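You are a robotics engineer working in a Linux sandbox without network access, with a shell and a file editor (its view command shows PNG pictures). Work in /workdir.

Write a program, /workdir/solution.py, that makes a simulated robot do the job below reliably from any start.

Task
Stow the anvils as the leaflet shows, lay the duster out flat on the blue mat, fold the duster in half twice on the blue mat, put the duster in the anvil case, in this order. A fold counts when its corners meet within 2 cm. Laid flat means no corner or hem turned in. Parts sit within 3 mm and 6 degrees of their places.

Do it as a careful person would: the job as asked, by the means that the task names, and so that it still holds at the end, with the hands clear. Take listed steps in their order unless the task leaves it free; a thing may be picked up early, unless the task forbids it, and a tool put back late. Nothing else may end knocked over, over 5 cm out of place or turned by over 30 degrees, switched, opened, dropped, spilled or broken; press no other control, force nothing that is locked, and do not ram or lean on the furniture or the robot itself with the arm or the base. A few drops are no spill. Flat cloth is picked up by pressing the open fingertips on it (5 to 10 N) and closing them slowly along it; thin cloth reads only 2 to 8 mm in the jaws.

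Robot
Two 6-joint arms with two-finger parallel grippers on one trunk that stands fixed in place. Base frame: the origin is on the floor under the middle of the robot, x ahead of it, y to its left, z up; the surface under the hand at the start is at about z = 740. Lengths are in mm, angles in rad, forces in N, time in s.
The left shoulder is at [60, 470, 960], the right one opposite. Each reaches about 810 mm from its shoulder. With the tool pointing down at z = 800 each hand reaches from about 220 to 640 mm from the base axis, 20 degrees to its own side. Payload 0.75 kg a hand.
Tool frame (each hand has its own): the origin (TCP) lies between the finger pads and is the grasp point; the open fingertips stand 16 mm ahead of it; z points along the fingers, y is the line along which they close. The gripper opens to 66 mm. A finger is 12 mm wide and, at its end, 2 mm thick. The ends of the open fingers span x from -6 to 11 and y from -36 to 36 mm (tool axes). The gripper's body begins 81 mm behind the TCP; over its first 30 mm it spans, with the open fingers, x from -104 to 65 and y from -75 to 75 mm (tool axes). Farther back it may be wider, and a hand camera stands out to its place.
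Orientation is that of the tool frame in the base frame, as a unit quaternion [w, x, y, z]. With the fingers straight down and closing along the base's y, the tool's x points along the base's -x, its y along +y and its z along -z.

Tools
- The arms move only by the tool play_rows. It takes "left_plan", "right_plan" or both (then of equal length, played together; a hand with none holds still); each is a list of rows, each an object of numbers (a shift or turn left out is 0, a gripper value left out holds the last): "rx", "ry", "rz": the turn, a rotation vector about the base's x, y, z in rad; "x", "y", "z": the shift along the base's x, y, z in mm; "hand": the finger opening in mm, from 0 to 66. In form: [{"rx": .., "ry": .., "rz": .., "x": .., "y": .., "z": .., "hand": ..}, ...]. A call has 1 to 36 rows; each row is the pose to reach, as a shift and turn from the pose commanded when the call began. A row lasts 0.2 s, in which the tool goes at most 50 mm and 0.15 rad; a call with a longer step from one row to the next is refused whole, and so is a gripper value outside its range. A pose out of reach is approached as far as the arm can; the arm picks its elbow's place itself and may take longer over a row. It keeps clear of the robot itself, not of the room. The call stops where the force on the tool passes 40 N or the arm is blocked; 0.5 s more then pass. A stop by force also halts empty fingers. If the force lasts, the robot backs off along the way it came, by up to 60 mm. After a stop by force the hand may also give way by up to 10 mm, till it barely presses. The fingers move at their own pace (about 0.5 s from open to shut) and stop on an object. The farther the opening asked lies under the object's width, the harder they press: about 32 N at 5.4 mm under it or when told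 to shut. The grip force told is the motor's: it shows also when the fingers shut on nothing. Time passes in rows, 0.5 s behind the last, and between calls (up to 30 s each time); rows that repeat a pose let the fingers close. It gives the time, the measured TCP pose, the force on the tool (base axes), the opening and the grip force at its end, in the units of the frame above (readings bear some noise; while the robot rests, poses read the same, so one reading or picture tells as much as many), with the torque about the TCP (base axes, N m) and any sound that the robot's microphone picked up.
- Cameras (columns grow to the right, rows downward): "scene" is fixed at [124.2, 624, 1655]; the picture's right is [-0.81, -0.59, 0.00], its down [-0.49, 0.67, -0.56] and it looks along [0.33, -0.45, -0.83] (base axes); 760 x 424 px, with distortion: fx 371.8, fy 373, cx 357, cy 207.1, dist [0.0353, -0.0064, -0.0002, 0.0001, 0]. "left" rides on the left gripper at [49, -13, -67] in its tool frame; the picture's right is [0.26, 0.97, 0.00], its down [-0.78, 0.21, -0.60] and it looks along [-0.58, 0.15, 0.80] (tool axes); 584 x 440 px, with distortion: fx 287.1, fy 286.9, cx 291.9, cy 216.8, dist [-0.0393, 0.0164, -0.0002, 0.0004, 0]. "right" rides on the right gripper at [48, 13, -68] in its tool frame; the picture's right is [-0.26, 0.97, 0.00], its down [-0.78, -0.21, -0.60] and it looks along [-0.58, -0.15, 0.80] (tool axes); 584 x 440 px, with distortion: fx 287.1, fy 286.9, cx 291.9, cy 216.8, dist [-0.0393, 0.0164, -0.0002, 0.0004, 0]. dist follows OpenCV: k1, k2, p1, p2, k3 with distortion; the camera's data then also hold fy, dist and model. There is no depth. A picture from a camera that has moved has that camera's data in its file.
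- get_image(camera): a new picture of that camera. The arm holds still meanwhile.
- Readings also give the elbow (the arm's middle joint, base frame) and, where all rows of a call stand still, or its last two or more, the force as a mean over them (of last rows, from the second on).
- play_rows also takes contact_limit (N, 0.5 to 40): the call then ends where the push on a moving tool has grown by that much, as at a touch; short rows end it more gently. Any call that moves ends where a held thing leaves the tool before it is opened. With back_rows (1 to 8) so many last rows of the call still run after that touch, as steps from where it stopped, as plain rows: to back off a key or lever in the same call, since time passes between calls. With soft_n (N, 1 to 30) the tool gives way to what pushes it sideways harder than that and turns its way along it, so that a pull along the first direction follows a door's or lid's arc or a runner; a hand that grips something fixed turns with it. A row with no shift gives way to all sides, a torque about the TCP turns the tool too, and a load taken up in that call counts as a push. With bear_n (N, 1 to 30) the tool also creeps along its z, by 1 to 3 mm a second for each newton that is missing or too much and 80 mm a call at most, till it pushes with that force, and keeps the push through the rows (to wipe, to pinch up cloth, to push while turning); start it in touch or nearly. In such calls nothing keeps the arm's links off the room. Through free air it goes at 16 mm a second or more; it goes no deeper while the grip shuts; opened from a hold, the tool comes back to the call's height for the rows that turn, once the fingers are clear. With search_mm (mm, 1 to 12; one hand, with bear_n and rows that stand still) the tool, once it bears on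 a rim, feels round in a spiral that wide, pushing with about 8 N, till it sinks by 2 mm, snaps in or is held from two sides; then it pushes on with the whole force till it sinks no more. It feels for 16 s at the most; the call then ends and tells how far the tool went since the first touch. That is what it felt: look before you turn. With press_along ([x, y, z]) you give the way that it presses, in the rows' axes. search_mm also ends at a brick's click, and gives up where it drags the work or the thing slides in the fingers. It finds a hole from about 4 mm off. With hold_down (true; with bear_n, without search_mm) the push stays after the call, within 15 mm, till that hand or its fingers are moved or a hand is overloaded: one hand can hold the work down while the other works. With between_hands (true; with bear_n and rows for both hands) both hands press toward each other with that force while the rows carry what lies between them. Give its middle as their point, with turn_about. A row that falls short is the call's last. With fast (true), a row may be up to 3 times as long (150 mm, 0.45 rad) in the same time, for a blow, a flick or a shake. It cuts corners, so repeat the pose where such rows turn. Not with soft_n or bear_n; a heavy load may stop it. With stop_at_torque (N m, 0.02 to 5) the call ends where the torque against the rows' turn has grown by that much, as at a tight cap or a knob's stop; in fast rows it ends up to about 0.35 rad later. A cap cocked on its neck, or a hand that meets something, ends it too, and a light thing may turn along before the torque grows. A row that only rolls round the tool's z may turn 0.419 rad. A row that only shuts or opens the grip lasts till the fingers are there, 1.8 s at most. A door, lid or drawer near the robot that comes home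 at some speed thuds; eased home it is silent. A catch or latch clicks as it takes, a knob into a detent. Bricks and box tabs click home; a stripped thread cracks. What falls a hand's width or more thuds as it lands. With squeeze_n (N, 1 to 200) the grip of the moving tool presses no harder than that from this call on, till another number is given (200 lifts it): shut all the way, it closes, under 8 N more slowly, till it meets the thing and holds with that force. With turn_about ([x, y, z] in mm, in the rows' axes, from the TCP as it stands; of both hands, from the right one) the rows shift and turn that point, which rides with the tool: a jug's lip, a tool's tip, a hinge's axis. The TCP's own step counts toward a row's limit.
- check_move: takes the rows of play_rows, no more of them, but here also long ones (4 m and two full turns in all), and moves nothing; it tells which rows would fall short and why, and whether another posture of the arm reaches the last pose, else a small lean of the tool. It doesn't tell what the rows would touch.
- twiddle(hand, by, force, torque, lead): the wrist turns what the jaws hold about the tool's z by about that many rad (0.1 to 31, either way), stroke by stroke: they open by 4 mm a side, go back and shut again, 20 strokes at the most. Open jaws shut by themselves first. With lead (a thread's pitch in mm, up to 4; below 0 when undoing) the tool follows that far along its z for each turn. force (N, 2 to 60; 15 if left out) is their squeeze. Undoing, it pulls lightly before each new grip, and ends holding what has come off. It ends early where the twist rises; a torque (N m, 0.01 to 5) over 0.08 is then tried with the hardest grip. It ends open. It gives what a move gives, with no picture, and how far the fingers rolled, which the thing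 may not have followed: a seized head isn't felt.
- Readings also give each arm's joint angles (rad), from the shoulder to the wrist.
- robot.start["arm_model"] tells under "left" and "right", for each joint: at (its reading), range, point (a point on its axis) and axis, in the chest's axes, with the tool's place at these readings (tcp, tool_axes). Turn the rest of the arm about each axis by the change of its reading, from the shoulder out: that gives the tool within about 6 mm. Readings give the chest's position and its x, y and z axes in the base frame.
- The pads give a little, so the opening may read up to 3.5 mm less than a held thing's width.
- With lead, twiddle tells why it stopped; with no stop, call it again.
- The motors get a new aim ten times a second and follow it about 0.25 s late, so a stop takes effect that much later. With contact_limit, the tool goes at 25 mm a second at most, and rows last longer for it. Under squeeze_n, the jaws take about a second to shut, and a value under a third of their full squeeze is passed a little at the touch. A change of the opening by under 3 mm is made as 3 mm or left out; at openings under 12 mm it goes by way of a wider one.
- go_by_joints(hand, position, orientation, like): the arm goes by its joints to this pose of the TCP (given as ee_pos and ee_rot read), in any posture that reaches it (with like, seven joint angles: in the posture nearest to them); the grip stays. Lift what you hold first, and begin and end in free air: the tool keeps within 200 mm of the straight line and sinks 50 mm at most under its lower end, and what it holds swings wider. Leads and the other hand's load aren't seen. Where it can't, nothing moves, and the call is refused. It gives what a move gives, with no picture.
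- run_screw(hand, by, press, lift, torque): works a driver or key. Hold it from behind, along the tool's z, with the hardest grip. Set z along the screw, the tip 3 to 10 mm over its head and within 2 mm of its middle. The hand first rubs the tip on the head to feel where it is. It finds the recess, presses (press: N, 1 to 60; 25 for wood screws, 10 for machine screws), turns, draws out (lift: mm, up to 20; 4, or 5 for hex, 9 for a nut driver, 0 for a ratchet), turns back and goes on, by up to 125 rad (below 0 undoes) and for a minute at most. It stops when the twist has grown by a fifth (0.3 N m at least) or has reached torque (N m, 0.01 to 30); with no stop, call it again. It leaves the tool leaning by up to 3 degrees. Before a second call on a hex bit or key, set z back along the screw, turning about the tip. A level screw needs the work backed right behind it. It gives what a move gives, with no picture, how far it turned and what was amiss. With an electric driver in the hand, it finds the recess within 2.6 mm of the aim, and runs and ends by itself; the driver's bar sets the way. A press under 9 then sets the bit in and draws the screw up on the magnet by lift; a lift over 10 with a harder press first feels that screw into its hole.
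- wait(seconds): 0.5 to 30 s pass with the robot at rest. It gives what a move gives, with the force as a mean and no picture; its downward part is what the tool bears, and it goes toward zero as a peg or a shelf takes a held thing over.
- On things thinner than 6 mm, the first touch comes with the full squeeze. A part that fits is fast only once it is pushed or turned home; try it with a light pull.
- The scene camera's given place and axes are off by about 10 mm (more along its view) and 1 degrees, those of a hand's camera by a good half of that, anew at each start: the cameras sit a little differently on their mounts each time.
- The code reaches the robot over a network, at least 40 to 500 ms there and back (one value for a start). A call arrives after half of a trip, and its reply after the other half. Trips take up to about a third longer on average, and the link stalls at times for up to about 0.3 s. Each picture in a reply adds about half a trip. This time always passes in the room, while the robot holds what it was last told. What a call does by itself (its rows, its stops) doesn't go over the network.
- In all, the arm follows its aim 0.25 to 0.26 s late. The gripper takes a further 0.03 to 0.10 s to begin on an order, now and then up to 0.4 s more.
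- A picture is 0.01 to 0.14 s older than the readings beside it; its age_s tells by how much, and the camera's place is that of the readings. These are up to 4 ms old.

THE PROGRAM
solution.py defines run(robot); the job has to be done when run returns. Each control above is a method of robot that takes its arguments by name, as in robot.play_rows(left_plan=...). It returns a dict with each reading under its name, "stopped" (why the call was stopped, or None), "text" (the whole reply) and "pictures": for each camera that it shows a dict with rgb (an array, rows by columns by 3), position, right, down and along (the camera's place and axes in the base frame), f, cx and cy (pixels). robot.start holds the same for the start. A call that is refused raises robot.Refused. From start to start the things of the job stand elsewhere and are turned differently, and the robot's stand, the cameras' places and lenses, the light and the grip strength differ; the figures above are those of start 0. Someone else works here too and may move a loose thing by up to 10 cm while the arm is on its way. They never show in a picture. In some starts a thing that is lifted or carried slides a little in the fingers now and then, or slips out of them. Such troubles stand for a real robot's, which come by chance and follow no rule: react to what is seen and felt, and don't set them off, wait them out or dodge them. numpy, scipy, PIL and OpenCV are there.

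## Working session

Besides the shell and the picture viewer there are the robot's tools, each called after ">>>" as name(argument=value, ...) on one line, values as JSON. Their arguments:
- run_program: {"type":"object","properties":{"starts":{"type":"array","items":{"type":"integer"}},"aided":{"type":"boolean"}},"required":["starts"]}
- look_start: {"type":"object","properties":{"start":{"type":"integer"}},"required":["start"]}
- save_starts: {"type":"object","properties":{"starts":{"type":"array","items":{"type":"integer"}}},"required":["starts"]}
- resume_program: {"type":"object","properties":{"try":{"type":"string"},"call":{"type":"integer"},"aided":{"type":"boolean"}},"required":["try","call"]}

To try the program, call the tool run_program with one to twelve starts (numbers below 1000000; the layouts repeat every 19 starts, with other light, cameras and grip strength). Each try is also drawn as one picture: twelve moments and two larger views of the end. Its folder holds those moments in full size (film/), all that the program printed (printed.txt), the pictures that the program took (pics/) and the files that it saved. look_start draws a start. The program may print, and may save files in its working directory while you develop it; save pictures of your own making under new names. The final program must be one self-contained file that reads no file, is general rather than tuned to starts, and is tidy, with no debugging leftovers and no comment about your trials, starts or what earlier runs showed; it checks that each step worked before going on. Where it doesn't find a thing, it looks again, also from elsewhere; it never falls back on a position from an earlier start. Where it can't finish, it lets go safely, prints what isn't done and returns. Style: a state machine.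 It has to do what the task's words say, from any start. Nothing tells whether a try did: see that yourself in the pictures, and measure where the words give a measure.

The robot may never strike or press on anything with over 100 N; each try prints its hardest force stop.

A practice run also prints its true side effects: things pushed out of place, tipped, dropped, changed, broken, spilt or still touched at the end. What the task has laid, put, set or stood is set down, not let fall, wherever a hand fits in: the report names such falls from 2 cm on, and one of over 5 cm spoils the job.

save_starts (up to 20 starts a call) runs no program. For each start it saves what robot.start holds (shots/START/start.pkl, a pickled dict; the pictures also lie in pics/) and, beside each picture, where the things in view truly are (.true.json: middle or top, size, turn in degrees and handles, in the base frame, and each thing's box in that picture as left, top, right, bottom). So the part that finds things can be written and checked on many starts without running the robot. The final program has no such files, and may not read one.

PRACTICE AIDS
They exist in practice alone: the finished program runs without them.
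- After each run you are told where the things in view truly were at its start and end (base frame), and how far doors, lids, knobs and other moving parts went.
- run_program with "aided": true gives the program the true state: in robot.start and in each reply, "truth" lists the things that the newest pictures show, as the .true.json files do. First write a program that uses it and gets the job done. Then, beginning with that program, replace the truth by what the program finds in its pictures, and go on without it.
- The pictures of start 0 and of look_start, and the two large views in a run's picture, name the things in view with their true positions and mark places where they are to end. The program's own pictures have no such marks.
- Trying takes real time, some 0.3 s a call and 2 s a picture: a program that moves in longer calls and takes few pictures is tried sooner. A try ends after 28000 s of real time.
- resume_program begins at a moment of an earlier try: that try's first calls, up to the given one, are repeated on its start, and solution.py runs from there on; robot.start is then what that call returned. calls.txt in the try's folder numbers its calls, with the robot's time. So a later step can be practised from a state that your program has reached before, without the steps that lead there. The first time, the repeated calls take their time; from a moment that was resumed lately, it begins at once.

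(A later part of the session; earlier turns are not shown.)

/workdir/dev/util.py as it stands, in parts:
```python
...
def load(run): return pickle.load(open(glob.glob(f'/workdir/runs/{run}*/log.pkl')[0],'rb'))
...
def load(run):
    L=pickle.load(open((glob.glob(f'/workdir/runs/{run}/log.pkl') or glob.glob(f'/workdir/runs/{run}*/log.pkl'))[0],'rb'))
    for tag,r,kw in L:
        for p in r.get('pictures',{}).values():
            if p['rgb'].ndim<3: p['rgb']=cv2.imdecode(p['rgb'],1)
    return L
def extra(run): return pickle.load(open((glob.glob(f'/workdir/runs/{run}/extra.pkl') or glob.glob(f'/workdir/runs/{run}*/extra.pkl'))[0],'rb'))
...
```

```bash
cd /workdir && for f in mk.sh tr.sh dev/setup.py dev/rec.py dev/c0.py dev/c2.py dev/c3.py dev/c5.py; do echo "#### $f"; cat $f; done
```

```text
#### mk.sh
#!/bin/bash
cd /workdir; cat src/*.py dev/rec.py "$@" > solution.py
#### tr.sh
#!/bin/bash
for d in runs/$1*; do echo "== $d"; tail -n +${2:-4} $d/trace.txt | awk '/^Traceback/{t=1} t&&/^  /{if(/^  File/)l=$0; next} /^Traceback/{next} {if(t&&l){print l; l=""} print}' | sed 's/duster //; s/, /,/g; s/\. \+/ /g; s/\.\]/]/g; s/\[ \+/[/g; s/  \+/ /g' | cut -c1-${3:-170}; done
#### dev/setup.py

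def setup(robot):
    rig = Rig(robot); cal = rig.calibration
    views = []
    for c in ('left', 'right', 'scene'):
        v = View(robot.start['pictures'][c]); rig.white[c] = v.white; views.append(v)
        if c != 'scene': cal.fit_mount(c, v)
    mat, s1 = locate(views, [(BLUE, MAT_TOP, -MAT_HALF, MAT_HALF, MAT_HALF)])
    case, s2 = locate(views, [(FELT, FELT_TOP, -130, 56, 95), (WOOD, BLOCK_TOP, BLOCK_FRONT, CASE_BACK, CASE_HALF)])
    note('rough', mat * [1, 1, 57], s1, case * [1, 1, 57], s2, [m[2] for m in cal.mounts.values()])
    cal.set_place('mat', mat); cal.set_place('case', case)
    for c, v in zip(SIDES, views): note(c, cal.update(c, v), cal.mat * [1, 1, 57], cal.case * [1, 1, 57])
    return rig
#### dev/rec.py


import pickle, time, traceback
np.set_printoptions(suppress=True, linewidth=200, precision=1)
TRACE = open('trace.txt', 'w')
def note(*a): print(*a, file=TRACE, flush=True)
class Recorder:
    def __init__(s, robot):
        s._r = robot; s.start = robot.start; s.Refused = robot.Refused; s.last = robot.start
        s.log = [('start', s.pack(robot.start), {})]; s.extra = {}; s.things = {}; s.keep(robot.start)
    def keep(s, r):
        for t in r.get('truth') or []: s.things[t['name']] = t
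    def pack(s, r):
        r = dict(r)
        r['pictures'] = {c: {**p, 'rgb': cv2.imencode('.png', p['rgb'])[1]} for c, p in r.get('pictures', {}).items()}
        return r
    def __getattr__(s, name):
        def call(**kw):
            r = getattr(s._r, name)(**kw); s.last = r; s.keep(r)
            s.log.append((name, s.pack(r), kw))
            odd = [l for l in r['text'].split('\n') if not l.startswith(('left_', 'right_', 'chest', 'clock', 'taken', 'stops so far')) and 'joints allow' not in l]
            if odd or r['stopped']: note('  [%d]' % (len(s.log) - 1), name, r['stopped'] or odd)
            if 'other arm' in r['text']: raise GiveUp('arms meet')
            return r
        return call
    def n(s): return len(s.log) - 1
    def save(s):
        pickle.dump(s.log, open('log.pkl', 'wb')); pickle.dump(s.extra, open('extra.pkl', 'wb'))
REC = None
_update = Calibration.update
def _update2(self, side, view, *a, **k):
    m = _update(self, side, view, *a, **k)
    REC.extra[REC.n()] = dict(side=side, place=view.place, axes=view.axes, tool=view.tool, white=view.white, gap=self.arms[side].gap, matched=m,
                              state=self.state.copy(), spread=self.spread.copy(), mounts=dict(self.mounts), joints=self.arms[side].joints.copy(), holes=list(self.empty_holes),
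                              arms={s: dict(aim=a.aim, goal=a.goal.copy(), way=a.way.copy(), trim=a.trim.copy(), aim_known=a.aim_known) for s, a in self.arms.items()})
    return m
Calibration.update = _update2
def run(robot):
    global REC
    REC = Recorder(robot); t = time.time()
    try: main(REC)
    except Exception: note(traceback.format_exc()); print(traceback.format_exc()[-40:])
    finally: REC.save()
def _box(x, y, z): return np.array(np.meshgrid(*[np.linspace(*v, 1 + int(np.ceil((v[1] - v[0]) / 14))) for v in (x, y, z)])).reshape(3, -1).T
def body(arm, q, gap):
    p, ax, pv, al = arm.true_chain(q); cy = -13 if arm.side == 'left' else 13
    own = [_box((-35, 35), (-52, 52), (-135, -78)), _box((-104, -35), (-22, 22), (-135, -96)), _box((33, 65), (cy - 16, cy + 16), (-92, -60)), _box((-30, 30), (-30, 30), (-215, -135))]
    own += [np.linspace((4, s * gap / 2, 16), (x, s * (gap / 2 + 42), -78), 8) for s in (-1, 1) for x in (-36, 15)]
    P = np.vstack(own) @ ax.T + p; F = np.vstack([np.linspace(pv[2], pv[4], 14), np.linspace(pv[1], pv[2], 8)[3:]])
    return np.vstack([P, F]), np.r_[np.zeros(len(P)), np.full(len(F), 36)]
def boxdist(P, lo, hi): return length(np.maximum(0, np.maximum(np.array(lo) - P, P - np.array(hi))))
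def clearance(cal, Q, gaps):
    from scipy.spatial.distance import cdist
    B = {s: body(a, Q[s], gaps[s]) for s, a in cal.arms.items()}
    out = {'arms': (cdist(B['left'][0], B['right'][0]) - B['left'][1][:, None] - B['right'][1]).min()}
    for s, (P, r) in B.items():
        out[s + ' platform'] = (boxdist(P, (-300, -700, 0), (200, 700, 830)) - r).min(); O = to_own(cal.case, P)
        out[s + ' case'] = min((boxdist(O, lo, hi) - r).min() for lo, hi in (((-138, -104, 0), (-130, 104, 776)), ((-138, -104, 0), (138, -96, 776)), ((-138, 96, 0), (138, 104, 776)), ((58, -104, 0), (138, 104, 780)), ((82, -92, 0), (118, 95, 812))))
        out[s + ' leaflet'] = (705 + 0.3 * (P[:, 2] - 740) - P[:, 0] - r).min()
    return out
_play = Rig.play
def _play2(self, paths, gaps=None, **k):
    worst = {}; n = len(next(iter(paths.values())))
    for i in range(n):
        Q = {s: paths[a][i] if a in paths else a.joints for s, a in self.arms.items()}
        G = {s: max(a.gap, np.max(gaps)) if a in paths and gaps is not None else a.gap for s, a in self.arms.items()}
        for key, v in clearance(self.calibration, Q, G).items(): worst[key] = min(v, worst.get(key, 999))
    bad = {key: round(v) for key, v in worst.items() if v < 10}
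    if bad and bad != getattr(self, 'bad', 0): note('  [%d] CLOSE' % (REC.n() + 1), bad)
    self.bad = bad
    return _play(self, paths, gaps, **k)
Rig.play = _play2
#### dev/c0.py

import os
def begin(robot, resume=None):
    """dev: fresh start or resume from a saved calibration"""
    global rig, cal, L, R, TM
    if resume:
        rig = Rig(type('X', (), {'start': resume['start']})); rig.robot = robot; cal = rig.calibration
        cal.state[:] = resume['state']; cal.spread = resume['spread']; cal.mounts = resume['mounts']; rig.white = resume['white']; cal.empty_holes = resume['holes']
        rig.wait(0.5)
        for s, d in resume['arms'].items():
            for k, v in d.items(): setattr(rig.arms[s], k, v)
        robot.keep(resume['start']); robot.keep(robot.last); robot.extra.update(start=resume['start'], white=resume['white'])
        L, R = rig.arms['left'], rig.arms['right']
    else:
        rig = setup(robot); cal = rig.calibration
        L, R = rig.arms['left'], rig.arms['right']
        for arm in (L, R):
            rig.take_aim(arm, arm.solve(np.array([330, cal.mat[1] * 0.5 + 230 * np.sign(arm.shoulder[1]), 1100.]), tool_axes(-0.4 * np.sign(arm.shoulder[1]), -0.2))); rig.look(arm)
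        for arm in (L, R):
            home = arm.goal; sg = np.sign(arm.shoulder[1])
            p = np.array([450, cal.mat[1] * 0.3 + 120 * sg, 920.])
            rig.swing({arm: arm.solve(p, tool_axes(-0.1 * sg, 0.15))}); rig.look(arm)
            rig.swing({arm: home})
    TM = np.array([*robot.things['blue mat']['top'][:2], 0])
def mine(p): return to_base(cal.mat, np.array(p, float) - TM)
def duster(tag=''):
    t = REC.things['duster']; C = mine(t['own_corners'])
    note('[%d]' % REC.n(), tag, 'duster', C.round().astype(int).tolist(), t['top_z'], t['lies_open'], 'gaps', L.gap, R.gap, )
    return C
def corners(): return mine(REC.things['duster']['own_corners'])
#### dev/c2.py
SIDE = 283.0
def flat(v): return unit(np.asarray(v, float) * [1, 1, 0])
def sg(a): return np.sign(a.shoulder[1])
def go(H, gap=None):
    J = {a: a.solve(*a.tip_pose(*h)) for a, h in H.items()}
    for a in J:
        if J[a] is None: raise GiveUp(f'reach {a.side} {H[a][0]}')
    rig.go(J, gap)
def park(arms): rig.go({a: rig.rest(a) for a in arms}, OPEN)
def survey(a, y, x=325, z=1055, need=range(4)):
    C = [None] * 4
    for dx, dy in ((0, 0), (0, 45), (0, -40), (-40, 0)):
        go({a: (np.array([x + dx, y + dy * sg(a), z], float), tool_axes(-0.26 * sg(a), -0.06))}, OPEN)
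        C = [new if old is None else old for old, new in zip(C, Outline(rig.look(a), MAT_TOP + 1).corners())]
        if all(C[i] is not None for i in need): return C
    raise GiveUp('corner')
def moved(H, d): return {a: (p + np.array(d, float), ax) for a, (p, ax) in H.items()}
def carry(H, *stages, step=20, gap=None):
    stages = (H,) + stages
    s = np.cumsum([0] + [max(rows_between(u[a], v[a], step, 0.09) for a in H) + 1e-6 for u, v in zip(stages, stages[1:])])
    poses = {a: [] for a in H}
    for t in rig.shares(s[-1]) * s[-1]:
        k = min(np.searchsorted(s, t), len(s) - 1)
        for a in H: poses[a].append(a.tip_pose(*between(stages[k - 1][a], stages[k][a], (t - s[k - 1]) / (s[k] - s[k - 1]))))
    rig.follow(poses, gap)
    return stages[-1]
def level(a, p, n, lam=0, tilt=0, face=None):
    b = a.bearing(p); f = b if face is None else face; yaw = f + wrap(heading(n) + np.pi / 2 - f, np.pi)
    for t, dev in [(t, 0) for t in range(tilt, 35)] + [(34, d) for d in np.linspace(0, 1, 21)] + [(t, 1) for t in range(35, 46)]:
        axes = turn(UP * dev * (b - yaw)) @ turn(np.cross(n, UP) * lam * DEG) @ tool_axes(yaw, t * DEG)
        if a.spare(p, axes) > 0: break
    return p, axes
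def yaw_of(axes): return heading(np.cross(axes[:, 1], UP))
def touch(H, press=5, z0=2):
    P = lambda a, z: a.tip_pose(H[a][0] + UP * z, H[a][1])
    for a in H: a.press = 2
    rig.line({a: P(a, z0) for a in H}, step=10)
    for k in range(5):
        weak = [a for a in H if a.force[2] - 3.5 < press - 1]
        if not weak: break
        for a in weak: a.press += press - (a.force[2] - 3.5)
        rig.follow({a: [P(a, z0 - k - 1)] for a in weak})
def pinch(H):
    touch(H); T = {a: (a.tip(), a.force[2]) for a in H}
    ok = rig.grip(H, [0, 0])
    for a in H: a.press = 0; note('   pinch', a.side, 'tilt %.0f' % np.degrees(np.arccos(-H[a][1][2, 2])), 'z %.1f' % (T[a][0] - H[a][0])[2], 'f', T[a][1], 'slid %.0f' % length(a.tip() - T[a][0]), 'f', a.force[2], 'GAP', a.gap)
    return [a for a in H if a.gap < 0.8 or not ok]
def hem_grip(a, corner, n, e, opening, outside, side, lam, **k):
    p = corner + n * (opening / 2 - outside) + e * side; p[2] = MAT_TOP - 2 * (p[1] < cal.mat[1] - 200) + opening / 2 * lam * DEG
    return level(a, p, n, lam, **k)
def grab(G, opening=40, outside=6, side=13, lam=2.5):
    """G: arm -> [corner, n, e]"""
    H = {}; todo = list(G)
    for k in range(3):
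        for a in todo: H[a] = hem_grip(a, *G[a], opening, outside, side, lam)
        go(moved({a: H[a] for a in todo}, UP * 60), opening)
        for a in todo:
            c = Outline(rig.look(a), MAT_TOP + 1).corner(heading(-G[a][1] - G[a][2])); C = corners(); t = C[length(C - G[a][0]).argmin()]
            if c is None or length((c - t)[:2]) > 4: note('   look', REC.n(), a.side, G[a][0] - t, None if c is None else c - t)
            if c is not None and length(c - G[a][0]) < 30: G[a][0] = c
            H[a] = hem_grip(a, *G[a], opening, outside, side, lam)
        todo = pinch({a: H[a] for a in todo})
        if not todo: return H
        opening += 8; F = {a: H[a] for a in todo}; carry(F, moved(F, UP * 8)); carry(moved(F, UP * 8), moved(F, UP * 50), gap=opening)
    raise GiveUp('pinch')
def rel(tag, H, n):
    C = corners(); out = []
    for a, i in H.items(): d = C[i] - a.tip(); out.append(np.array([d @ n, d @ np.cross(UP, n), d[2]]).round())
    note('   ', tag, 'corner from tip', *out)
def lay_out(c):
    park([L]); B, A = survey(R, cal.mat[1] - 200, 270, need=(0, 1))[:2]; duster('start')
    e = flat(B - A); H = grab({R: [A, np.cross(e, UP), e]}, side=VAR['dside'])
    p = np.array([300, max(A[1] + 30, -85), MAT_TOP + 26]) + (VAR['dside'] - 5, -25, 0)
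    H = carry(H, moved(H, (-5, 10, 22)), {R: (p, tool_axes((heading(e) - 0.3) / 2))})
    rig.grip(H, [56]); carry(H, moved(H, UP * 60))
    B, A = survey(R, p[1] - 60, 290, need=(0, 1))[:2]; duster('dragged')
    e = flat(B - A); n = np.cross(e, UP)
    H = grab({L: [A, n, e], R: [B, n, -e]}, side=VAR['side']); rel('held', {L: 3, R: 2}, n)
    w = SIDE / 2 - VAR['side']; rot = wrap(-np.pi / 2 - heading(e))
    ax = {a: tool_axes(yaw_of(H[a][1]) + rot) for a in H}
    def both(x, z, w=w): return {a: (np.array([x, c + sg(a) * w, MAT_TOP + z]), ax[a]) for a in H}
    m = (H[L][0] + H[R][0]) / 2; stages = [moved(H, UP * 40)]
    for s, z in ((0, 220), (0.25, 285), (0.5, 290), (0.75, 290)):
        p = at_height(m + (np.array([270, c, 0]) - m) * s, MAT_TOP + z)
        stages.append({a: (p - sg(a) * w * toward(heading(e) + rot * s), turn(UP * rot * (s - 1)) @ ax[a]) for a in H})
    H = carry(H, *stages, both(264, 290))
    H = carry(H, both(264, 260), both(290, 215), both(400, 125), both(504, 50), both(548, 22))
    rig.grip(H, [56]); carry(H, moved(H, UP * 60))
def overview(tag, c):
    a, b = (L, R) if c > 0 else (R, L)
    park([b]); o = survey(a, c + 10 * sg(a)); duster(tag); return o
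#### dev/c3.py
def pairs(tag):
    C = corners(); note('   ', tag, 'corners', C.round().astype(int).tolist(), 'gaps', L.gap, R.gap)
def plan_tow(place, goal):
    best = None
    for s in np.linspace(-105, 105, 43):
        own = np.array([s, SIDE / 2 - 24, MAT_TOP]); p = to_base(place, own); q = to_base(goal, own); yaw = place[2]
        for k in range(20): yaw += np.cross(to_base((0, 0, yaw), own), (q - p) / 20)[2] / (own[:2] @ own[:2] + 108 ** 2)
        cost = abs(yaw - goal[2]) + abs(s) * 0.03 * DEG
        if best is None or cost < best[0]: best = cost, p, q, s
    return best[1:]
def ground(p): return at_height(p, MAT_TOP - 2 * np.clip((cal.mat[1] - 206 - p[1]) / 6, 0, 1))
def cloth_place(tag, y):
    B, A = survey(R, y, 290, need=(0, 1))[:2]; duster(tag); e = flat(B - A)
    return np.r_[((A + B) / 2 + np.cross(e, UP) * SIDE / 2)[:2], heading(e)]
def lay_out(c):
    park([L]); goal = np.array([450, c, 0]); y = cal.mat[1] - 200
    for k in range(3):
        place = cloth_place('tow %d' % k, y); p, q, s = plan_tow(place, goal); note('   plan', place * [1, 1, 57.3], p, q, s)
        if length(q - p) < 14: break
        a = L if L.distance(p) < 700 else R
        if a is R:
            while R.distance(q) > 590: q = q + unit(p - q) * 3
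        yaw = heading(q - p) if a is R else heading(p - q); yaw = (yaw + a.bearing(p)) / 2
        ax = tool_axes(yaw, (-6 if a is R else 6) * DEG); H = {a: (ground(p), ax)}
        if a is L: park([R])
        go(moved(H, UP * 50), 0); touch(H, VAR['press']); note('   touch', a.side, a.force, a.tip() - H[a][0], a.press)
        for t in np.array_split(np.linspace(p, q, 4 + int(length(q - p) / 10))[1:], 3):
            rig.follow({a: [a.tip_pose(ground(u) + UP * 1, ax) for u in t]}); note('      ', a.force, a.tip() - ground(t[-1]))
        a.press = 0; H = {a: (ground(q), ax)}; carry(H, moved(H, UP * 50))
        if a is L: park([L])
        y = min(q[1] - 60, -20)
def fold_once(c):
    FL, NL, NR, FR = overview('flat', c)
    ey = flat(FL + NL - FR - NR); n = np.cross(UP, ey); o = VAR['o1']; ins = 18
    P = {L: at_height((FL + NL) / 2 - ins * ey, MAT_TOP), R: at_height((FR + NR) / 2 + ins * ey, MAT_TOP)}
    H = {a: level(a, P[a], n, 0, face=-sg(a) * np.pi / 2) for a in P}
    go(moved(H, UP * 60), o); pinch(H); pairs('pinched %d' % REC.n())
    w = length(P[L] - P[R]) / 2
    def both(x, z): return {a: (np.array([x, c + sg(a) * w, MAT_TOP + z]), tool_axes(-sg(a) * np.pi / 2)) for a in H}
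    H = carry(H, moved(H, UP * 60), both(P[L][0], 140)); pairs('hanging %d' % REC.n())
    x0 = 335
    H = carry(H, both(x0, 140)); rig.wait(1)
    H = carry(H, both(x0 + 8, 115), both(x0 + 45, 70), both(x0 + 100, 28), both(x0 + 130, 8), step=12); pairs('down %d' % REC.n())
    rig.grip(H, [56]); carry(H, moved(H, UP * 60)); C = corners(); note('   MISS', C[0] - C[3], C[1] - C[2])
#### dev/c5.py
def edge_at(o, p, n):
    d = o.points - p; near = abs(d @ np.cross(n, UP)) < 8
    return p + n * (d[near] @ n).min()
def lay_out(c):
    park([L]); goal = np.array([445, c, 0]); y = cal.mat[1] - 200; edge = y
    for k in range(4):
        place = cloth_place('tow %d' % k, y); p, q, s = plan_tow(place, goal); note('   plan', place * [1, 1, 57.3], p, q, s)
        if length(place[:2] - goal[:2]) < 12 and abs(place[2]) < 6 * DEG: break
        if p[1] < edge + 12:
            n = toward(place[2] + np.pi / 2); p = to_base(place, (0, SIDE / 2 - 16, BENCH)); p -= n * max(0, p[1] - edge + 12) / n[1]
            H = {R: level(R, p, toward(place[2]), 0, face=np.pi / 2)}; go(moved(H, UP * 50), 36); pinch(H)
            d = flat(q - p) * 80
            H = carry(H, moved(H, UP * 24), moved(H, UP * 24 + d * 0.8), moved(H, UP * 12 + d), step=12); H = moved(H, -10 * UP)
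            touch(H, 3); rig.grip(H, [44, 44]); R.press = 0; carry(H, moved(H, UP * 50)); y += 60
            continue
        a = L if L.distance(p) < 700 else R
        q = q + unit(q - p) * 7
        if a is R:
            while R.distance(q) > 590: q = q + unit(p - q) * 3
        yaw = heading(q - p) if a is R else -np.pi / 2; yaw = (yaw + a.bearing(p)) / 2
        ax = tool_axes(yaw, (-6 if a is R else 6) * DEG); H = {a: (p, ax)}
        if a is L: park([R])
        go(moved(H, UP * 50), 0); touch(H, VAR['press']); note('   touch', a.side, a.force, a.tip() - H[a][0], a.press)
        H = carry(H, {a: (q, ax)}, step=14); note('      ', a.force, a.tip() - q)
        a.press = 0; carry(H, moved(H, UP * 50))
        if a is L: park([L])
        y = min(q[1] - 60, -20)
def fold_line(P, Q, w=(1, 1)):
    P, Q, w = np.array(P), np.array(Q), np.array(w, float); mid = w @ (P + Q) / 2 / w.sum(); best = None
    for a in heading((Q - P).sum(0)) + np.linspace(-0.1, 0.1, 81):
        n = toward(a); cost = w @ length(P - 2 * np.outer((P - mid) @ n, n) - Q) ** 2
        if best is None or cost < best[0]: best = cost, n
    return mid, best[1]
def drape(H, start, way):
    """hang at start, sweep along way"""
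    a, b = H; mid = (H[a][0] + H[b][0]) / 2; T = turn(UP * wrap(heading(way) + np.pi / 2 - heading(H[a][0] - H[b][0]), np.pi))
    def at(d, z): return {a: (at_height(start + way * d + T @ (p - mid), MAT_TOP + z), T @ ax) for a, (p, ax) in H.items()}
    G = carry(H, moved(H, UP * 140), at(0, 146)); rig.wait(1); pairs('hanging %d' % REC.n())
    G = carry(G, at(8, 115), at(45, 70), at(100, 28), at(130, 9), step=12)
    rig.grip(G, [40]); return carry(G, moved(G, UP * 60))
def fold_once(c):
    FL, NL, NR, FR = overview('flat', c); near, far = (R, L) if c > 0 else (L, R)
    mid, n = fold_line([FR, NR], [FL, NL]); e = np.cross(n, UP); o = VAR['o1']
    H = {near: level(near, at_height(mid - 122 * e, MAT_TOP), n, 0, tilt=8, face=0), far: level(far, at_height(mid + 124 * e, MAT_TOP), n, 0, face=0)}
    go(moved(H, UP * 60), o); pinch(H)
    drape(H, np.array([445, 0.8 * c - 72, 0]), toward(np.pi / 2)); C = corners(); note('   MISS', C[0] - C[3], C[1] - C[2])
def fold_twice(c):
    FL, NL, NR, FR = overview('fold 1', c); o = Outline(rig.look(L if c > 0 else R), MAT_TOP + 2); o2 = VAR['o2']
    mid, n = fold_line([NR, NL], [FR, FL], (2, 1)); e = np.cross(UP, n)
    hem = edge_at(o, mid, e); crease = edge_at(o, mid, -e)
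    def grips(): return {R: level(R, at_height(hem + VAR['in'] * e, MAT_TOP), n, 0, tilt=22, face=np.pi / 2), L: level(L, at_height(crease - 13 * e, MAT_TOP + 1), n, 0, tilt=-20, face=np.pi / 2)}
    go(moved(grips(), UP * 40), o2); hem = edge_at(Outline(rig.look(R), MAT_TOP + 1), hem, e); note('   hem look', REC.n())
    H = grips(); pinch(H); pairs('pinched')
    drape(H, np.array([480, mid[1], 0]), toward(np.pi)); C = corners(); note('   MISS', *(C[:3] - C[3]), 'max %.0f' % cdist(C, C).max())
def transfer(c):
    park([R]); FL, NL, NR, FR = survey(L, c + 20, 330, 930, ()); duster('fold 2'); o = Outline(rig.look(L), MAT_TOP + 4)
    e = flat(NL - NR); n = np.cross(e, UP); crease = edge_at(o, (NL + NR) / 2, n); op, out, lam = VAR['tr']
    H = {L: hem_grip(L, crease, n, e, op, out, 0, lam, tilt=0, face=-np.pi / 2)}; go(moved(H, UP * 50), op); pinch(H); pairs('pinched')
    ax = H[L][1]; ax = turn(UP * wrap(-np.pi / 2 - yaw_of(ax), np.pi)) @ ax
    def at(x, z): return {L: (to_base(cal.case, (x, 0, FELT_TOP + z)), ax)}
    H = carry(H, moved(H, UP * 70 + n * 30), moved(H, UP * 140 + n * 90), moved(H, UP * 190 + n * 100)); rig.picture('scene'); pairs('hanging %d' % REC.n())
    H = carry(H, at(25, 184)); rig.wait(1)
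    H = carry(H, at(30, 135), at(24, 110), at(-10, 68), at(-62, 30), at(-90, 11), step=12); pairs('down')
    rig.grip(H, [26]); carry(H, moved(H, UP * 70)); survey(L, cal.case[1], 400, 930, ()); C = duster('in case'); note('   max %.0f' % cdist(C, C).max())
```

```bash
cd /workdir && for f in dev/c6.py dev/c7.py dev/e16.py dev/e17.py dev/e18.py dev/res.py dev/util.py show.py top.py last.py zoom.py crop.py; do echo "#### $f"; cat $f; done; ls runs | tail -30; ls runs/029_start3
```

```text
#### dev/c6.py
def depth(p): return MAT_HALF - abs(to_own(cal.mat, p)[..., :2]).max(axis=-1)
def plan_tow(place, goal):
    best = (1e9,); limit = max(abs(place[2]) + 10 * DEG, 15 * DEG)
    for quarter in range(4):
        for inset in (24, 8):
            for s in np.linspace(-1, 1, 41) * (SIDE / 2 - inset - 3):
                own = to_base((0, 0, quarter * np.pi / 2), (s, SIDE / 2 - inset, 0)); p = to_base(place, own); way = to_base(goal, own) - p; full = length(way); way = way / full
                if depth(p) < 7 or unit(p - at_height(place, 0)) @ way < (0.3 if full > 40 else -0.1): continue
                for a in (L, R):
                    yaw, done = place[2], 0
                    if a.distance(p) > 700: continue
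                    while done < full and abs(yaw) < limit and a.distance(p + way * (done + 5)) < max(590, a.distance(p + way * done)):
                        r = to_base((0, 0, yaw), own); yaw += 5 * (r[0] * way[1] - r[1] * way[0]) / (own @ own + 108 ** 2); done += 5
                    if done < min(full, 40): continue
                    q = p + way * done; cost = 0.4 * length(q - to_base((*goal[:2], yaw), own)) + 300 * abs(yaw - goal[2]) + 0.6 * (24 - inset) + 0.02 * abs(s)
                    if cost < best[0]: best = cost, a, at_height(p, MAT_TOP), at_height(q, MAT_TOP), (quarter, inset, round(s), round(yaw / DEG))
    return best[1:]
def lay_out(c):
    park([L]); goal = np.array([447, c, 0]); y = cal.mat[1] - 200
    for k in range(5):
        B, A = survey(R, y, 290, need=(0, 1))[:2]; duster('tow %d' % k); e = flat(B - A); n = np.cross(e, UP)
        place = np.r_[((A + B) / 2 + n * SIDE / 2)[:2], heading(e)]
        if length(place[:2] - goal[:2]) < 13 and abs(place[2]) < 5 * DEG: break
        lead, tail, w = (A, B, e) if A[1] > B[1] or depth(B) < 16 and B[1] < cal.mat[1] - 180 else (B, A, -e); over = lambda p: p[1] - cal.mat[1] + 200
        want = 23 * DEG + np.sign(w[0]) * place[2]
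        if over(lead) < 16:
            H = grab({R: [lead, n, w]}, side=VAR['dside']); far = 50 - over(lead)
            H = carry(H, moved(H, (0, 5, 28)), moved(H, np.array([0, far, 30]) + w * far * np.clip(want / (28 * DEG), 0, 1) * 0.8), step=10); H = carry(H, moved(H, (0, 8, -16)))
            rig.grip(H, [56]); carry(H, moved(H, UP * 60)); continue
        if over(tail) < 2 and want > 5 * DEG:
            ins = np.clip(over(lead) - 12, 8, 16); p = at_height(lead + 12 * w + ins * n, MAT_TOP); plan = R, p, p + unit(np.array([0, 1, 0]) + 0.25 * w) * want / 0.0033, 'swing'
        else: plan = plan_tow(place, goal)
        note('   plan', place * [1, 1, 57.3], *plan[1:])
        a, p, q, _ = plan; q = q + unit(q - p) * 5
        ax = tool_axes(a.bearing(p) - 0.3 * sg(a), (-6 if a.distance(q) > a.distance(p) else 6) * DEG); H = {a: (p, ax)}
        if a is L: park([R])
        go(moved(H, UP * 50), 0); touch(H, VAR['press'])
        H = carry(H, {a: (q, ax)}, step=10); note('      ', a.side, a.force, a.tip() - q)
        a.press = 0; carry(H, moved(H, UP * 50))
        if a is L: park([L])
        y = min(q[1] - 60, -20)
#### dev/c7.py
def stroke(a, p, q, step=10):
    ax = tool_axes(a.bearing(p) - 0.3 * sg(a), (-6 if a.distance(q) > a.distance(p) else 6) * DEG); H = {a: (p, ax)}
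    go(moved(H, UP * 50), 0); touch(H, VAR['press'])
    H = carry(H, {a: (q + unit(q - p) * 5, ax)}, step=step); note('      stroke', a.side, p, q - p, a.force, a.tip() - q)
    a.press = 0; carry(H, moved(H, UP * 50))
def smooth(c):
    for k in range(4):
        C = overview('flat', c); lack = [281 - length(C[i] - C[i - 1]) for i in range(4)]; i = int(np.argmax(lack)); note('   lack', np.array(lack))
        if lack[i] < 6 or k == 3: return C
        opts = []
        for j, o in ((i, i - 1), (i - 1, i)):
            p = at_height(C[j] + 30 * unit(C[j - 2] - C[j]), MAT_TOP); q = p + flat(C[j] - C[o]) * (lack[i] + 3)
            for a in (L, R):
                if a.distance(p) < 700 and a.distance(q) < max(620, a.distance(p)): opts.append((length(C[j] - C[j - 2]) + 0.01 * a.distance(p), a, p, q))
        stroke(*min(opts, key=lambda o: o[0])[1:], step=5)
def drape(H, end, way):
    a, b = H; mid = (H[a][0] + H[b][0]) / 2; T = turn(UP * wrap(heading(way) + np.pi / 2 - heading(H[a][0] - H[b][0]), np.pi))
    def at(d, z, lean=0): return {a: (at_height(end + way * d + T @ (p - mid), MAT_TOP + z), turn(np.cross(UP, way) * lean * VAR['lean'] * DEG) @ T @ ax) for a, (p, ax) in H.items()}
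    G = carry(H, moved(H, UP * 140), at(-165, 146)); rig.wait(1); pairs('hanging %d' % REC.n())
    G = carry(G, at(-135, 116), at(-85, 72), at(-35, 30, 0.6), at(0, 9, 1), step=12); pairs('down')
    rig.grip(G, [40]); return carry(G, moved(G, UP * 60 + way * 30 * VAR['lean'] / 25))
def fold_once(c):
    FL, NL, NR, FR = smooth(c); near, far = (R, L) if c > 0 else (L, R)
    mid, n = fold_line([FR, NR], [FL, NL]); e = np.cross(n, UP); o = VAR['o1']
    H = {near: level(near, at_height(mid - 122 * e, MAT_TOP), n, 0, tilt=8, face=0), far: level(far, at_height(mid + 124 * e, MAT_TOP), n, 0, face=0)}
    go(moved(H, UP * 60), o); pinch(H)
    drape(H, np.array([445, 0.8 * c + 58, 0]), toward(np.pi / 2)); C = corners(); note('   MISS', C[0] - C[3], C[1] - C[2])
def fold_twice(c):
    FL, NL, NR, FR = overview('fold 1', c); o = Outline(rig.look(L if c > 0 else R), MAT_TOP + 2); o2 = VAR['o2']
    mid, n = fold_line([NR, NL], [FR, FL], (2, 1)); e = np.cross(UP, n)
    hem = edge_at(o, mid, e); crease = edge_at(o, mid, -e)
    def grips(): return {R: level(R, at_height(hem + VAR['in'] * e, MAT_TOP), n, 0, tilt=22, face=np.pi / 2), L: level(L, at_height(crease - 13 * e, MAT_TOP + 1), n, 0, tilt=-20, face=np.pi / 2)}
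    go(moved(grips(), UP * 40), o2); hem = edge_at(Outline(rig.look(R), MAT_TOP + 1), hem, e); note('   hem look', REC.n())
    H = grips(); pinch(H); pairs('pinched')
    drape(H, np.array([345, mid[1], 0]), toward(np.pi)); C = corners(); note('   MISS', *(C[:3] - C[3]), 'max %.0f' % cdist(C, C).max())
    park([L]); go({R: (np.array([370, mid[1] - 130, 770.]), tool_axes(1.3, 58 * DEG))}, OPEN); rig.look(R); note('   side look', REC.n())
def transfer(c):
    park([R]); FL, NL, NR, FR = survey(L, c + 20, 330, 930, ()); duster('fold 2')
    e = flat(NL + FL - NR - FR); n = np.cross(e, UP); op, out, lam = VAR['tr']; d = unit(n - e)
    H = {L: hem_grip(L, NL, d, e, op, out, 0, lam, tilt=0, face=0.7)}; go(moved(H, UP * 50), op); rig.look(L); pinch(H); rig.look(L); pairs('pinched %d' % REC.n())
    ax = tool_axes(np.pi / 4 + cal.case[2]); dd = toward(-np.pi / 4)
    def at(s, z): return {L: (to_base(cal.case, np.array([-36, 0, FELT_TOP + z]) + s * dd), ax)}
    H = carry(H, moved(H, UP * 70 + d * 30), moved(H, UP * 170 + d * 90), moved(H, UP * 245 + d * 100)); rig.picture('scene'); pairs('hanging %d' % REC.n())
    H = carry(H, at(105, 240)); rig.wait(1)
    H = carry(H, at(108, 195), at(85, 160), at(30, 105), at(-40, 45), at(-85, 11), step=12); pairs('down')
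    rig.grip(H, [26]); carry(H, moved(H, UP * 70)); survey(L, cal.case[1], 400, 930, ()); C = duster('in case'); note('   max %.0f' % cdist(C, C).max())
#### dev/e16.py
def main(robot):
    global VAR
    begin(robot, globals().get('RESUME')); yc = cal.mat[1]; c = np.sign(yc) * np.clip(abs(yc), 60, 90)
    VAR = {'press': 3, 'o1': 36, 'in': 9, 'o2': 38, 'tr': (44, 4, 3), 'dside': 30, 'lean': 0}; note(VAR)
    lay_out(c); fold_once(c); fold_twice(c); transfer(c)
#### dev/e17.py
def spread(tag):
    C = corners(); note('   ', tag, *(C - C.mean(0)).round(), 'max %.0f' % cdist(C, C).max(), 'gap', L.gap)
def scoop(a, edge, n, op, out, rise, watch=None):
    lam = np.degrees(rise / op); inner = at_height(edge + n * (op - out), MAT_TOP + rise + 0.5)
    ax = level(a, inner, n, lam, face=-np.pi / 2)[1]; y = ax[:, 1] * np.sign(ax[:, 1] @ n)
    def at(g): return {a: (inner - y * g / 2, ax)}
    go(moved(at(op), UP * 50), op); touch(at(op), 5); note('   touch', a.force, a.tip() - at(op)[a][0])
    if watch: watch()
    for gs in np.array_split(np.linspace(op, 10, 9)[1:], 2):
        rig.follow({a: [a.tip_pose(*at(g)[a]) for g in gs]}, gs)
        if watch: watch()
    rig.follow({a: [a.tip_pose(*at(4)[a])] * 2}, [0, 0]); note('   shut', a.force, a.tip() - at(4)[a][0], a.gap); a.press = 0
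    return at(4)
def main(robot):
    global VAR
    begin(robot, RESUME); yc = cal.mat[1]; c = np.sign(yc) * np.clip(abs(yc), 60, 90)
    for op, out, rise in ((50, 3, 5.5), (62, 3, 5.5)):
        park([R]); go({L: (np.array([330, c + 60, 930.]), tool_axes(-0.3))}, OPEN); o = Outline(rig.look(L), MAT_TOP + 10); spread('before')
        n = toward(o.yaw()); e = np.cross(UP, n); mid = (o.points.min(0) + o.points.max(0)) / 2; crease = edge_at(o, mid, n); note(crease, n)
        go({R: (np.array([crease[0] + 40, crease[1] - 140, 775.]), tool_axes(1.3, 58 * DEG))}, OPEN)
        H = scoop(L, crease, n, op, out, rise, lambda: rig.look(R)); rig.look(R); spread('gripped')
        H0 = H; H = carry(H, moved(H, UP * 70 + n * 30), moved(H, UP * 140 + n * 70)); spread('hanging')
        carry({R: (np.array([crease[0] + 40, crease[1] - 140, 775.]), tool_axes(1.3, 58 * DEG))}, {R: (np.array([crease[0] + 40, crease[1] - 190, 850.]), tool_axes(1.3, 58 * DEG))}); rig.look(R)
        H = carry(H, moved(H0, UP * 110 + n * 120), moved(H0, UP * 85 + n * 95), moved(H0, UP * 45 + n * 50), moved(H0, UP * 15 + n * 15), moved(H0, UP * 4), step=12); spread('down')
        rig.grip(H, [26]); carry(H, moved(H, UP * 70)); spread('released'); rig.look(R)
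#### dev/e18.py
def main(robot):
    global VAR
    begin(robot, globals().get('RESUME')); yc = cal.mat[1]; c = np.sign(yc) * np.clip(abs(yc), 60, 90)
    VAR = {'press': 3, 'dside': 36}; note(VAR)
    lay_out(c)
#### dev/res.py
import sys,base64,zlib; sys.path.insert(0,'/workdir/dev')
from util import *
L=load(sys.argv[1]); X=extra(sys.argv[1]); n=int(sys.argv[2]); d=dict(X[n])
st=dict(X.get('start') or L[0][1]); st.pop('pictures',None); d['start']=st
d['white']={**X.get('white',{}),**{x['side']:x['white'] for k,x in X.items() if isinstance(k,int)}}
open('/workdir/tmp/resume.py','w').write('\nimport base64, zlib\nRESUME = pickle.loads(zlib.decompress(base64.b64decode(%r)))\n'%base64.b64encode(zlib.compress(pickle.dumps(d))))
#### dev/util.py
import pickle,cv2,numpy as np,glob,json,sys
def load(run): return pickle.load(open(glob.glob(f'/workdir/runs/{run}*/log.pkl')[0],'rb'))
def pics(log,cam=None):
    out=[]
    for tag,r,cmd in log:
        for c,p in r.get('pictures',{}).items():
            if cam in(None,c): out.append((tag,c,p,r))
    return out
def sheet(ims,name,cols=3,labels=None,scale=1):
    ims=[cv2.resize(np.ascontiguousarray(i),None,fx=scale,fy=scale,interpolation=cv2.INTER_CUBIC if scale>1 else cv2.INTER_AREA) for i in ims]
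    h=max(i.shape[0] for i in ims); w=max(i.shape[1] for i in ims)
    rows=(len(ims)+cols-1)//cols
    S=np.zeros((rows*h,cols*w,3),np.uint8)
    for k,i in enumerate(ims):
        if i.ndim==2: i=np.dstack([i]*3)
        y,x=k//cols*h,k%cols*w
        S[y:y+i.shape[0],x:x+i.shape[1]]=i[:,:,::-1]
        cv2.putText(S,str(labels[k] if labels else k),(x+5,y+18),0,0.55,(255,0,255),2)
    cv2.imwrite(name,S)
def load(run):
    L=pickle.load(open((glob.glob(f'/workdir/runs/{run}/log.pkl') or glob.glob(f'/workdir/runs/{run}*/log.pkl'))[0],'rb'))
    for tag,r,kw in L:
        for p in r.get('pictures',{}).values():
            if p['rgb'].ndim<3: p['rgb']=cv2.imdecode(p['rgb'],1)
    return L
def extra(run): return pickle.load(open((glob.glob(f'/workdir/runs/{run}/extra.pkl') or glob.glob(f'/workdir/runs/{run}*/extra.pkl'))[0],'rb'))
def source(g):
    exec(''.join(open(f).read() for f in sorted(glob.glob('/workdir/src/*.py'))),g)
    np.set_printoptions(precision=1,suppress=True,linewidth=200)
    def view_of(L,X,n):
        x=X[n]; v=g['View'](L[n][1]['pictures'][x['side']],x['white']); v.place,v.axes,v.tool=x['place'],x['axes'],x['tool']; v.fingers=g['finger_mask'](v,x['gap']); v.mat=x['state'][40:43]; v.case=x['state'][43:]
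        T={}
        for t,r,k in L[:n+1]:
            for o in r.get('truth') or []: T[o['name']]=o
        v.truth=T; v.mine=lambda p: g['to_base'](v.mat,np.array(p,float)-[*T['blue mat']['top'][:2],0])
        return v
    g['view_of']=view_of

import os
if os.path.exists('/workdir/tmp/a.png'): os.remove('/workdir/tmp/a.png')
#### show.py
import sys; sys.path.insert(0,'/workdir/dev')
from util import *
# show.py scale cols run[:from[:to[:cam]]] ...
ims=[];lab=[]
for a in sys.argv[3:]:
    a=a.split(':'); L=load(a[0])
    if len(a)>1 and ',' in a[1]: sel=[int(x) for x in a[1].split(',') if x]
    else: sel=range(int(a[1]) if len(a)>1 else 1,min(len(L),int(a[2])+1 if len(a)>2 else 9999))
    for n in sel:
        for c,p in L[n][1].get('pictures',{}).items():
            if len(a)>3 and c!=a[3]: continue
            im=p['rgb']
            if c=='scene':
                X=np.array([450,0,800])-p['position']; u=p['cx']+p['f']*(X@p['right'])/(X@p['along']); v=p['cy']+p['f']*(X@p['down'])/(X@p['along']); s=p['f']/(X@p['along'])*1.6
                im=cv2.warpAffine(im,np.array([[s,0,u-292*s],[0,s,v-220*s]]),(584,440),flags=cv2.WARP_INVERSE_MAP|cv2.INTER_CUBIC)
            ims.append(im); lab.append(f"{a[0].split('start')[-1]}:{n}{c[0]}")
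sheet(ims,'/workdir/tmp/a.png',int(sys.argv[2]),lab,float(sys.argv[1]))
#### top.py
import sys; sys.path.insert(0,'/workdir/dev')
from util import *
source(globals())
# top.py span scale cols run:n,n ...   (top-down views, x up, y left)
ims=[];lab=[];S=float(sys.argv[1]);sc=float(sys.argv[2])
for a in sys.argv[4:]:
    r,ns=a.split(':')
    for d in sorted(glob.glob(f'/workdir/runs/{r}' if 'start' in r else f'/workdir/runs/{r}*')):
        d=d.split('/')[-1]; L=load(d); X=extra(d); keys=[k for k in X if isinstance(k,int)]
        for n in ns.split(','):
            if n.lstrip('-').isdigit(): n=int(n); n=keys[n] if n<0 else n
            else:
                import re
                m=re.findall(r'\[(\d+)\] '+n.replace('_',' '),open(f'/workdir/runs/{d}/trace.txt').read())
                if not m: continue
                n=max(k for k in keys if k<=int(m[-1]))
            v=view_of(L,X,n); o=Outline(v,744); C=v.mine(v.truth['duster']['own_corners']) if 'duster' in v.truth else np.zeros((0,3))
            c=(o.points.min(0)+o.points.max(0))/2 if o.area else v.tool[0]
            g=np.arange(S/2,-S/2,-1/sc); Y,Xx=np.meshgrid(g+c[1],g+c[0]); im=np.clip(sample(v.colour,v.project(np.dstack([Xx,Y,0*Y+744])),cv2.INTER_CUBIC)*215,0,255).astype(np.uint8)
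            for i,p in enumerate(C): cv2.circle(im,(int((S/2+c[1]-p[1])*sc),int((S/2+c[0]-p[0])*sc)),2,[(255,0,0),(0,160,0),(0,0,0),(255,0,255)][i],-1)
            ims.append(im); lab.append(f"{d.split('start')[-1]}:{n}")
sheet(ims,'/workdir/tmp/a.png',min(len(ims),int(sys.argv[3])),lab)
#### last.py
import sys; sys.path.insert(0,'/workdir/dev')
from util import *
# last.py run scale indices
ims=[];lab=[];idx=[int(x) for x in sys.argv[3].split(',')]
for d in sorted(glob.glob(f'/workdir/runs/{sys.argv[1]}*')):
    L=load(d.split('/')[-1]); P=[(n,c,p) for n,(t,r,k) in enumerate(L) for c,p in r.get('pictures',{}).items() if c!='scene']
    for i in idx:
        n,c,p=P[max(i,-len(P))]; ims.append(p['rgb']); lab.append(f"{d.split('start')[-1]}:{n}{c[0]}")
sheet(ims,'/workdir/tmp/a.png',int(sys.argv[4]) if len(sys.argv)>4 else len(idx),lab,float(sys.argv[2]))
#### zoom.py
import sys; sys.path.insert(0,'/workdir/dev')
from util import *
# zoom.py run size cols start:n ...
ims=[];lab=[];S=int(sys.argv[2]);Ls={}
for a in sys.argv[4:]:
    s,ns=a.split(':')
    L=load(f'{sys.argv[1]}_start{s}')
    for n in ns.split(','):
        im=list(L[int(n)][1]['pictures'].values())[0]['rgb']; f=im.astype(float)+4
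        m=(f[...,2]/f[...,1]<0.5)&(f[...,1]>70)&(f[...,0]/f[...,1]<1.35)
        k,l,st,_=cv2.connectedComponentsWithStats(m.astype(np.uint8)); x,y,w,h,_=st[1+st[1:,4].argmax()]
        sc=max(w,h*1.25)*1.12/S
        ims.append(cv2.warpAffine(im,np.array([[sc,0,x+w/2-S/2*sc],[0,sc,y+h/2-S*0.4*sc]]),(S,int(S*.8)),flags=cv2.WARP_INVERSE_MAP|cv2.INTER_CUBIC)); lab.append(f'{s}:{n}')
sheet(ims,'/workdir/tmp/a.png',int(sys.argv[3]),lab)
#### crop.py
import sys; sys.path.insert(0,'/workdir/dev')
from util import *
# crop.py scale cols w h run:n:x:y ...
ims=[];lab=[];w,h=int(sys.argv[3]),int(sys.argv[4])
for a in sys.argv[5:]:
    r,n,x,y=a.split(':'); im=[list(x[1]['pictures'].values())[0]['rgb'] for x in load(r)[int(n):] if x[1].get('pictures')][0]
    ims.append(cv2.getRectSubPix(im,(w,h),(int(x),int(y)))); lab.append(r.split('start')[-1]+':'+n)
sheet(ims,'/workdir/tmp/a.png',int(sys.argv[2]),lab,float(sys.argv[1]))
019_start7
020_start0
020_start12
020_start3
020_start7
021_start7
022_start7
023_start1
023_start13
023_start3
023_start8
024_start13
025_start13
026_start13
027_start1
027_start13
027_start3
028_start1
028_start17
028_start3
028_start8
029_start1
029_start17
029_start3
029_start8
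030_start3
031_start1
031_start11
031_start2
031_start4
calls.txt
extra.pkl
film
film.png
log.pkl
pics
printed.txt
solution.py
trace.txt
```

```bash
cd /workdir && python - <<'E'
import sys; sys.path.insert(0,'dev')
from util import *
for r in ('002_start0','004_start13','004_start8','004_start1','006_start3','006_start6','029_start3'):
    L=load(r); print(r,[(n,list(x[1]['pictures'])[0][0]) for n,x in enumerate(L) if x[1].get('pictures')], glob.glob(f'runs/{r}/extra.pkl'))
import json
for s in range(19):
    T=json.load(open(f'shots/{s}/pics/000_scene.true.json')) if glob.glob(f'shots/{s}/pics/000_scene.true.json') else None
    if T is None: print(glob.glob(f'shots/{s}/*/*')); break
    T=T if isinstance(T,list) else T.get('things',T)
    if s==0: print(json.dumps(T)[:3000])
E
python show.py 0.8 3 029_start3:0:12
```

```text
002_start0 [(0, 's'), (2, 'l'), (4, 'l'), (6, 'l'), (8, 'l'), (9, 's'), (11, 'l'), (13, 'l'), (15, 'l'), (17, 'l'), (19, 'l'), (22, 'l'), (24, 'l'), (27, 'l'), (29, 'l'), (32, 'l'), (34, 'l'), (37, 'l'), (39, 'l'), (40, 's')] []
004_start13 [(0, 's'), (2, 's'), (4, 'l'), (6, 'l'), (8, 'l'), (10, 'l'), (12, 'l'), (15, 'l'), (17, 'l'), (19, 'l'), (21, 'l'), (23, 'l'), (26, 'l'), (28, 'l'), (30, 'l'), (32, 'l'), (34, 'l'), (37, 'l'), (39, 'l'), (41, 'l'), (43, 'l'), (45, 'l'), (48, 'l'), (50, 'l'), (52, 'l'), (54, 'l'), (56, 'l'), (59, 'l'), (61, 's'), (63, 'r'), (65, 'r'), (67, 'r'), (69, 'r'), (71, 'r'), (74, 'r'), (76, 'r'), (78, 'r'), (80, 'r'), (82, 'r'), (85, 'r'), (87, 'r'), (89, 'r'), (91, 'r'), (93, 'r'), (96, 'r'), (98, 'r'), (100, 'r'), (102, 'r'), (104, 'r'), (107, 'r'), (109, 'r'), (111, 'r'), (113, 'r'), (115, 'r'), (118, 'r')] []
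004_start8 [(0, 's'), (2, 's'), (4, 'l'), (6, 'l'), (8, 'l'), (10, 'l'), (12, 'l'), (15, 'l'), (17, 'l'), (19, 'l'), (21, 'l'), (23, 'l'), (26, 'l'), (28, 'l'), (30, 'l'), (32, 'l'), (34, 'l'), (37, 'l'), (39, 'l'), (41, 'l'), (43, 'l'), (45, 'l'), (48, 'l'), (50, 'l'), (52, 'l'), (54, 'l'), (56, 'l'), (59, 'l'), (61, 's'), (63, 'r'), (65, 'r'), (67, 'r'), (69, 'r'), (71, 'r'), (74, 'r'), (76, 'r'), (78, 'r'), (80, 'r'), (82, 'r'), (85, 'r'), (87, 'r'), (89, 'r'), (91, 'r'), (93, 'r'), (96, 'r'), (98, 'r'), (100, 'r'), (102, 'r'), (104, 'r'), (107, 'r'), (109, 'r'), (111, 'r'), (113, 'r'), (115, 'r'), (118, 'r')] []
004_start1 [(0, 's'), (2, 's'), (4, 'l'), (6, 'l'), (8, 'l'), (10, 'l'), (12, 'l'), (15, 'l'), (17, 'l'), (19, 'l'), (21, 'l'), (23, 'l'), (26, 'l'), (28, 'l'), (30, 'l'), (32, 'l'), (34, 'l'), (37, 'l'), (39, 'l'), (41, 'l'), (43, 'l'), (45, 'l'), (48, 'l'), (50, 'l'), (52, 'l'), (54, 'l'), (56, 'l'), (59, 'l'), (61, 's'), (63, 'r'), (65, 'r'), (67, 'r'), (69, 'r'), (71, 'r'), (74, 'r'), (76, 'r'), (78, 'r'), (80, 'r'), (82, 'r'), (85, 'r'), (87, 'r'), (89, 'r'), (91, 'r'), (93, 'r'), (96, 'r'), (98, 'r'), (100, 'r'), (102, 'r'), (104, 'r'), (107, 'r'), (109, 'r'), (111, 'r'), (113, 'r'), (115, 'r'), (118, 'r')] []
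006_start3 [(0, 's'), (2, 'l'), (4, 'r'), (6, 'l'), (24, 'l'), (42, 'l'), (60, 'l'), (78, 'l'), (97, 'r'), (115, 'r'), (133, 'r'), (151, 'r'), (169, 'r')] ['runs/006_start3/extra.pkl']
006_start6 [(0, 's'), (2, 'l'), (4, 'r'), (6, 'l'), (24, 'l'), (42, 'l'), (60, 'l'), (78, 'l'), (97, 'r'), (115, 'r'), (133, 'r'), (149, 'r'), (167, 'r')] ['runs/006_start6/extra.pkl']
029_start3 [(0, 's'), (2, 'l'), (4, 'r'), (6, 'l'), (9, 'r'), (13, 'r'), (22, 'r'), (31, 'r'), (34, 'l'), (51, 'l'), (52, 'l'), (54, 'r'), (66, 'r'), (69, 'l')] ['runs/029_start3/extra.pkl']
[{"name": "flat anvil", "centre": [343.0, 333.0, 760.0], "size": [40.0, 40.0, 40.0], "yaw": -102.0, "tilt": 0, "foot_top_z": [740.0, 780.0], "box": [341, 282, 358, 299]}, {"name": "vee anvil", "centre": [315.0, 492.0, 763.0], "size": [33.0, 33.0, 47.0], "yaw": 25.0, "tilt": 0, "foot_top_z": [740.0, 787.0], "box": [311, 345, 326, 361]}, {"name": "ball anvil", "centre": [454.0, 553.0, 765.0], "size": [30.0, 30.0, 51.0], "yaw": -93.0, "tilt": 0, "foot_top_z": [740.0, 791.0], "box": [247, 331, 261, 347]}, {"name": "spot anvil", "centre": [284.0, 243.0, 767.0], "size": [28.0, 28.0, 54.0], "yaw": -85.0, "tilt": 0, "foot_top_z": [740.0, 794.0], "box": [384, 270, 395, 284]}, {"name": "duster", "centre": [484.0, -240.0, 741.0], "corners": [[300.0, -336.0, 741.0], [569.0, -420.0, 742.0], [658.0, -151.0, 743.0], [390.0, -67.0, 743.0]], "top_z": 744.0, "own_corners": [[300.0, -336.0, 741.0], [569.0, -420.0, 742.0], [658.0, -151.0, 743.0], [390.0, -67.0, 743.0]], "lies_open": 1.0, "box": [359, 101, 478, 185]}, {"name": "blue mat", "top": [485.0, 25.0, 742.0], "size": [400.0, 400.0], "yaw": -90.0}, {"name": "anvil case", "top": [488.0, 345.0, 748.0], "size": [190.0, 184.0], "yaw": -90.0}, {"name": "anvil case", "centre": [525.0, 345.0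, 760.0], "size": [208.0, 276.0, 40.0], "yaw": -90.0, "tilt": 0, "foot_top_z": [740.0, 780.0], "box": [223, 202, 357, 323]}]
```

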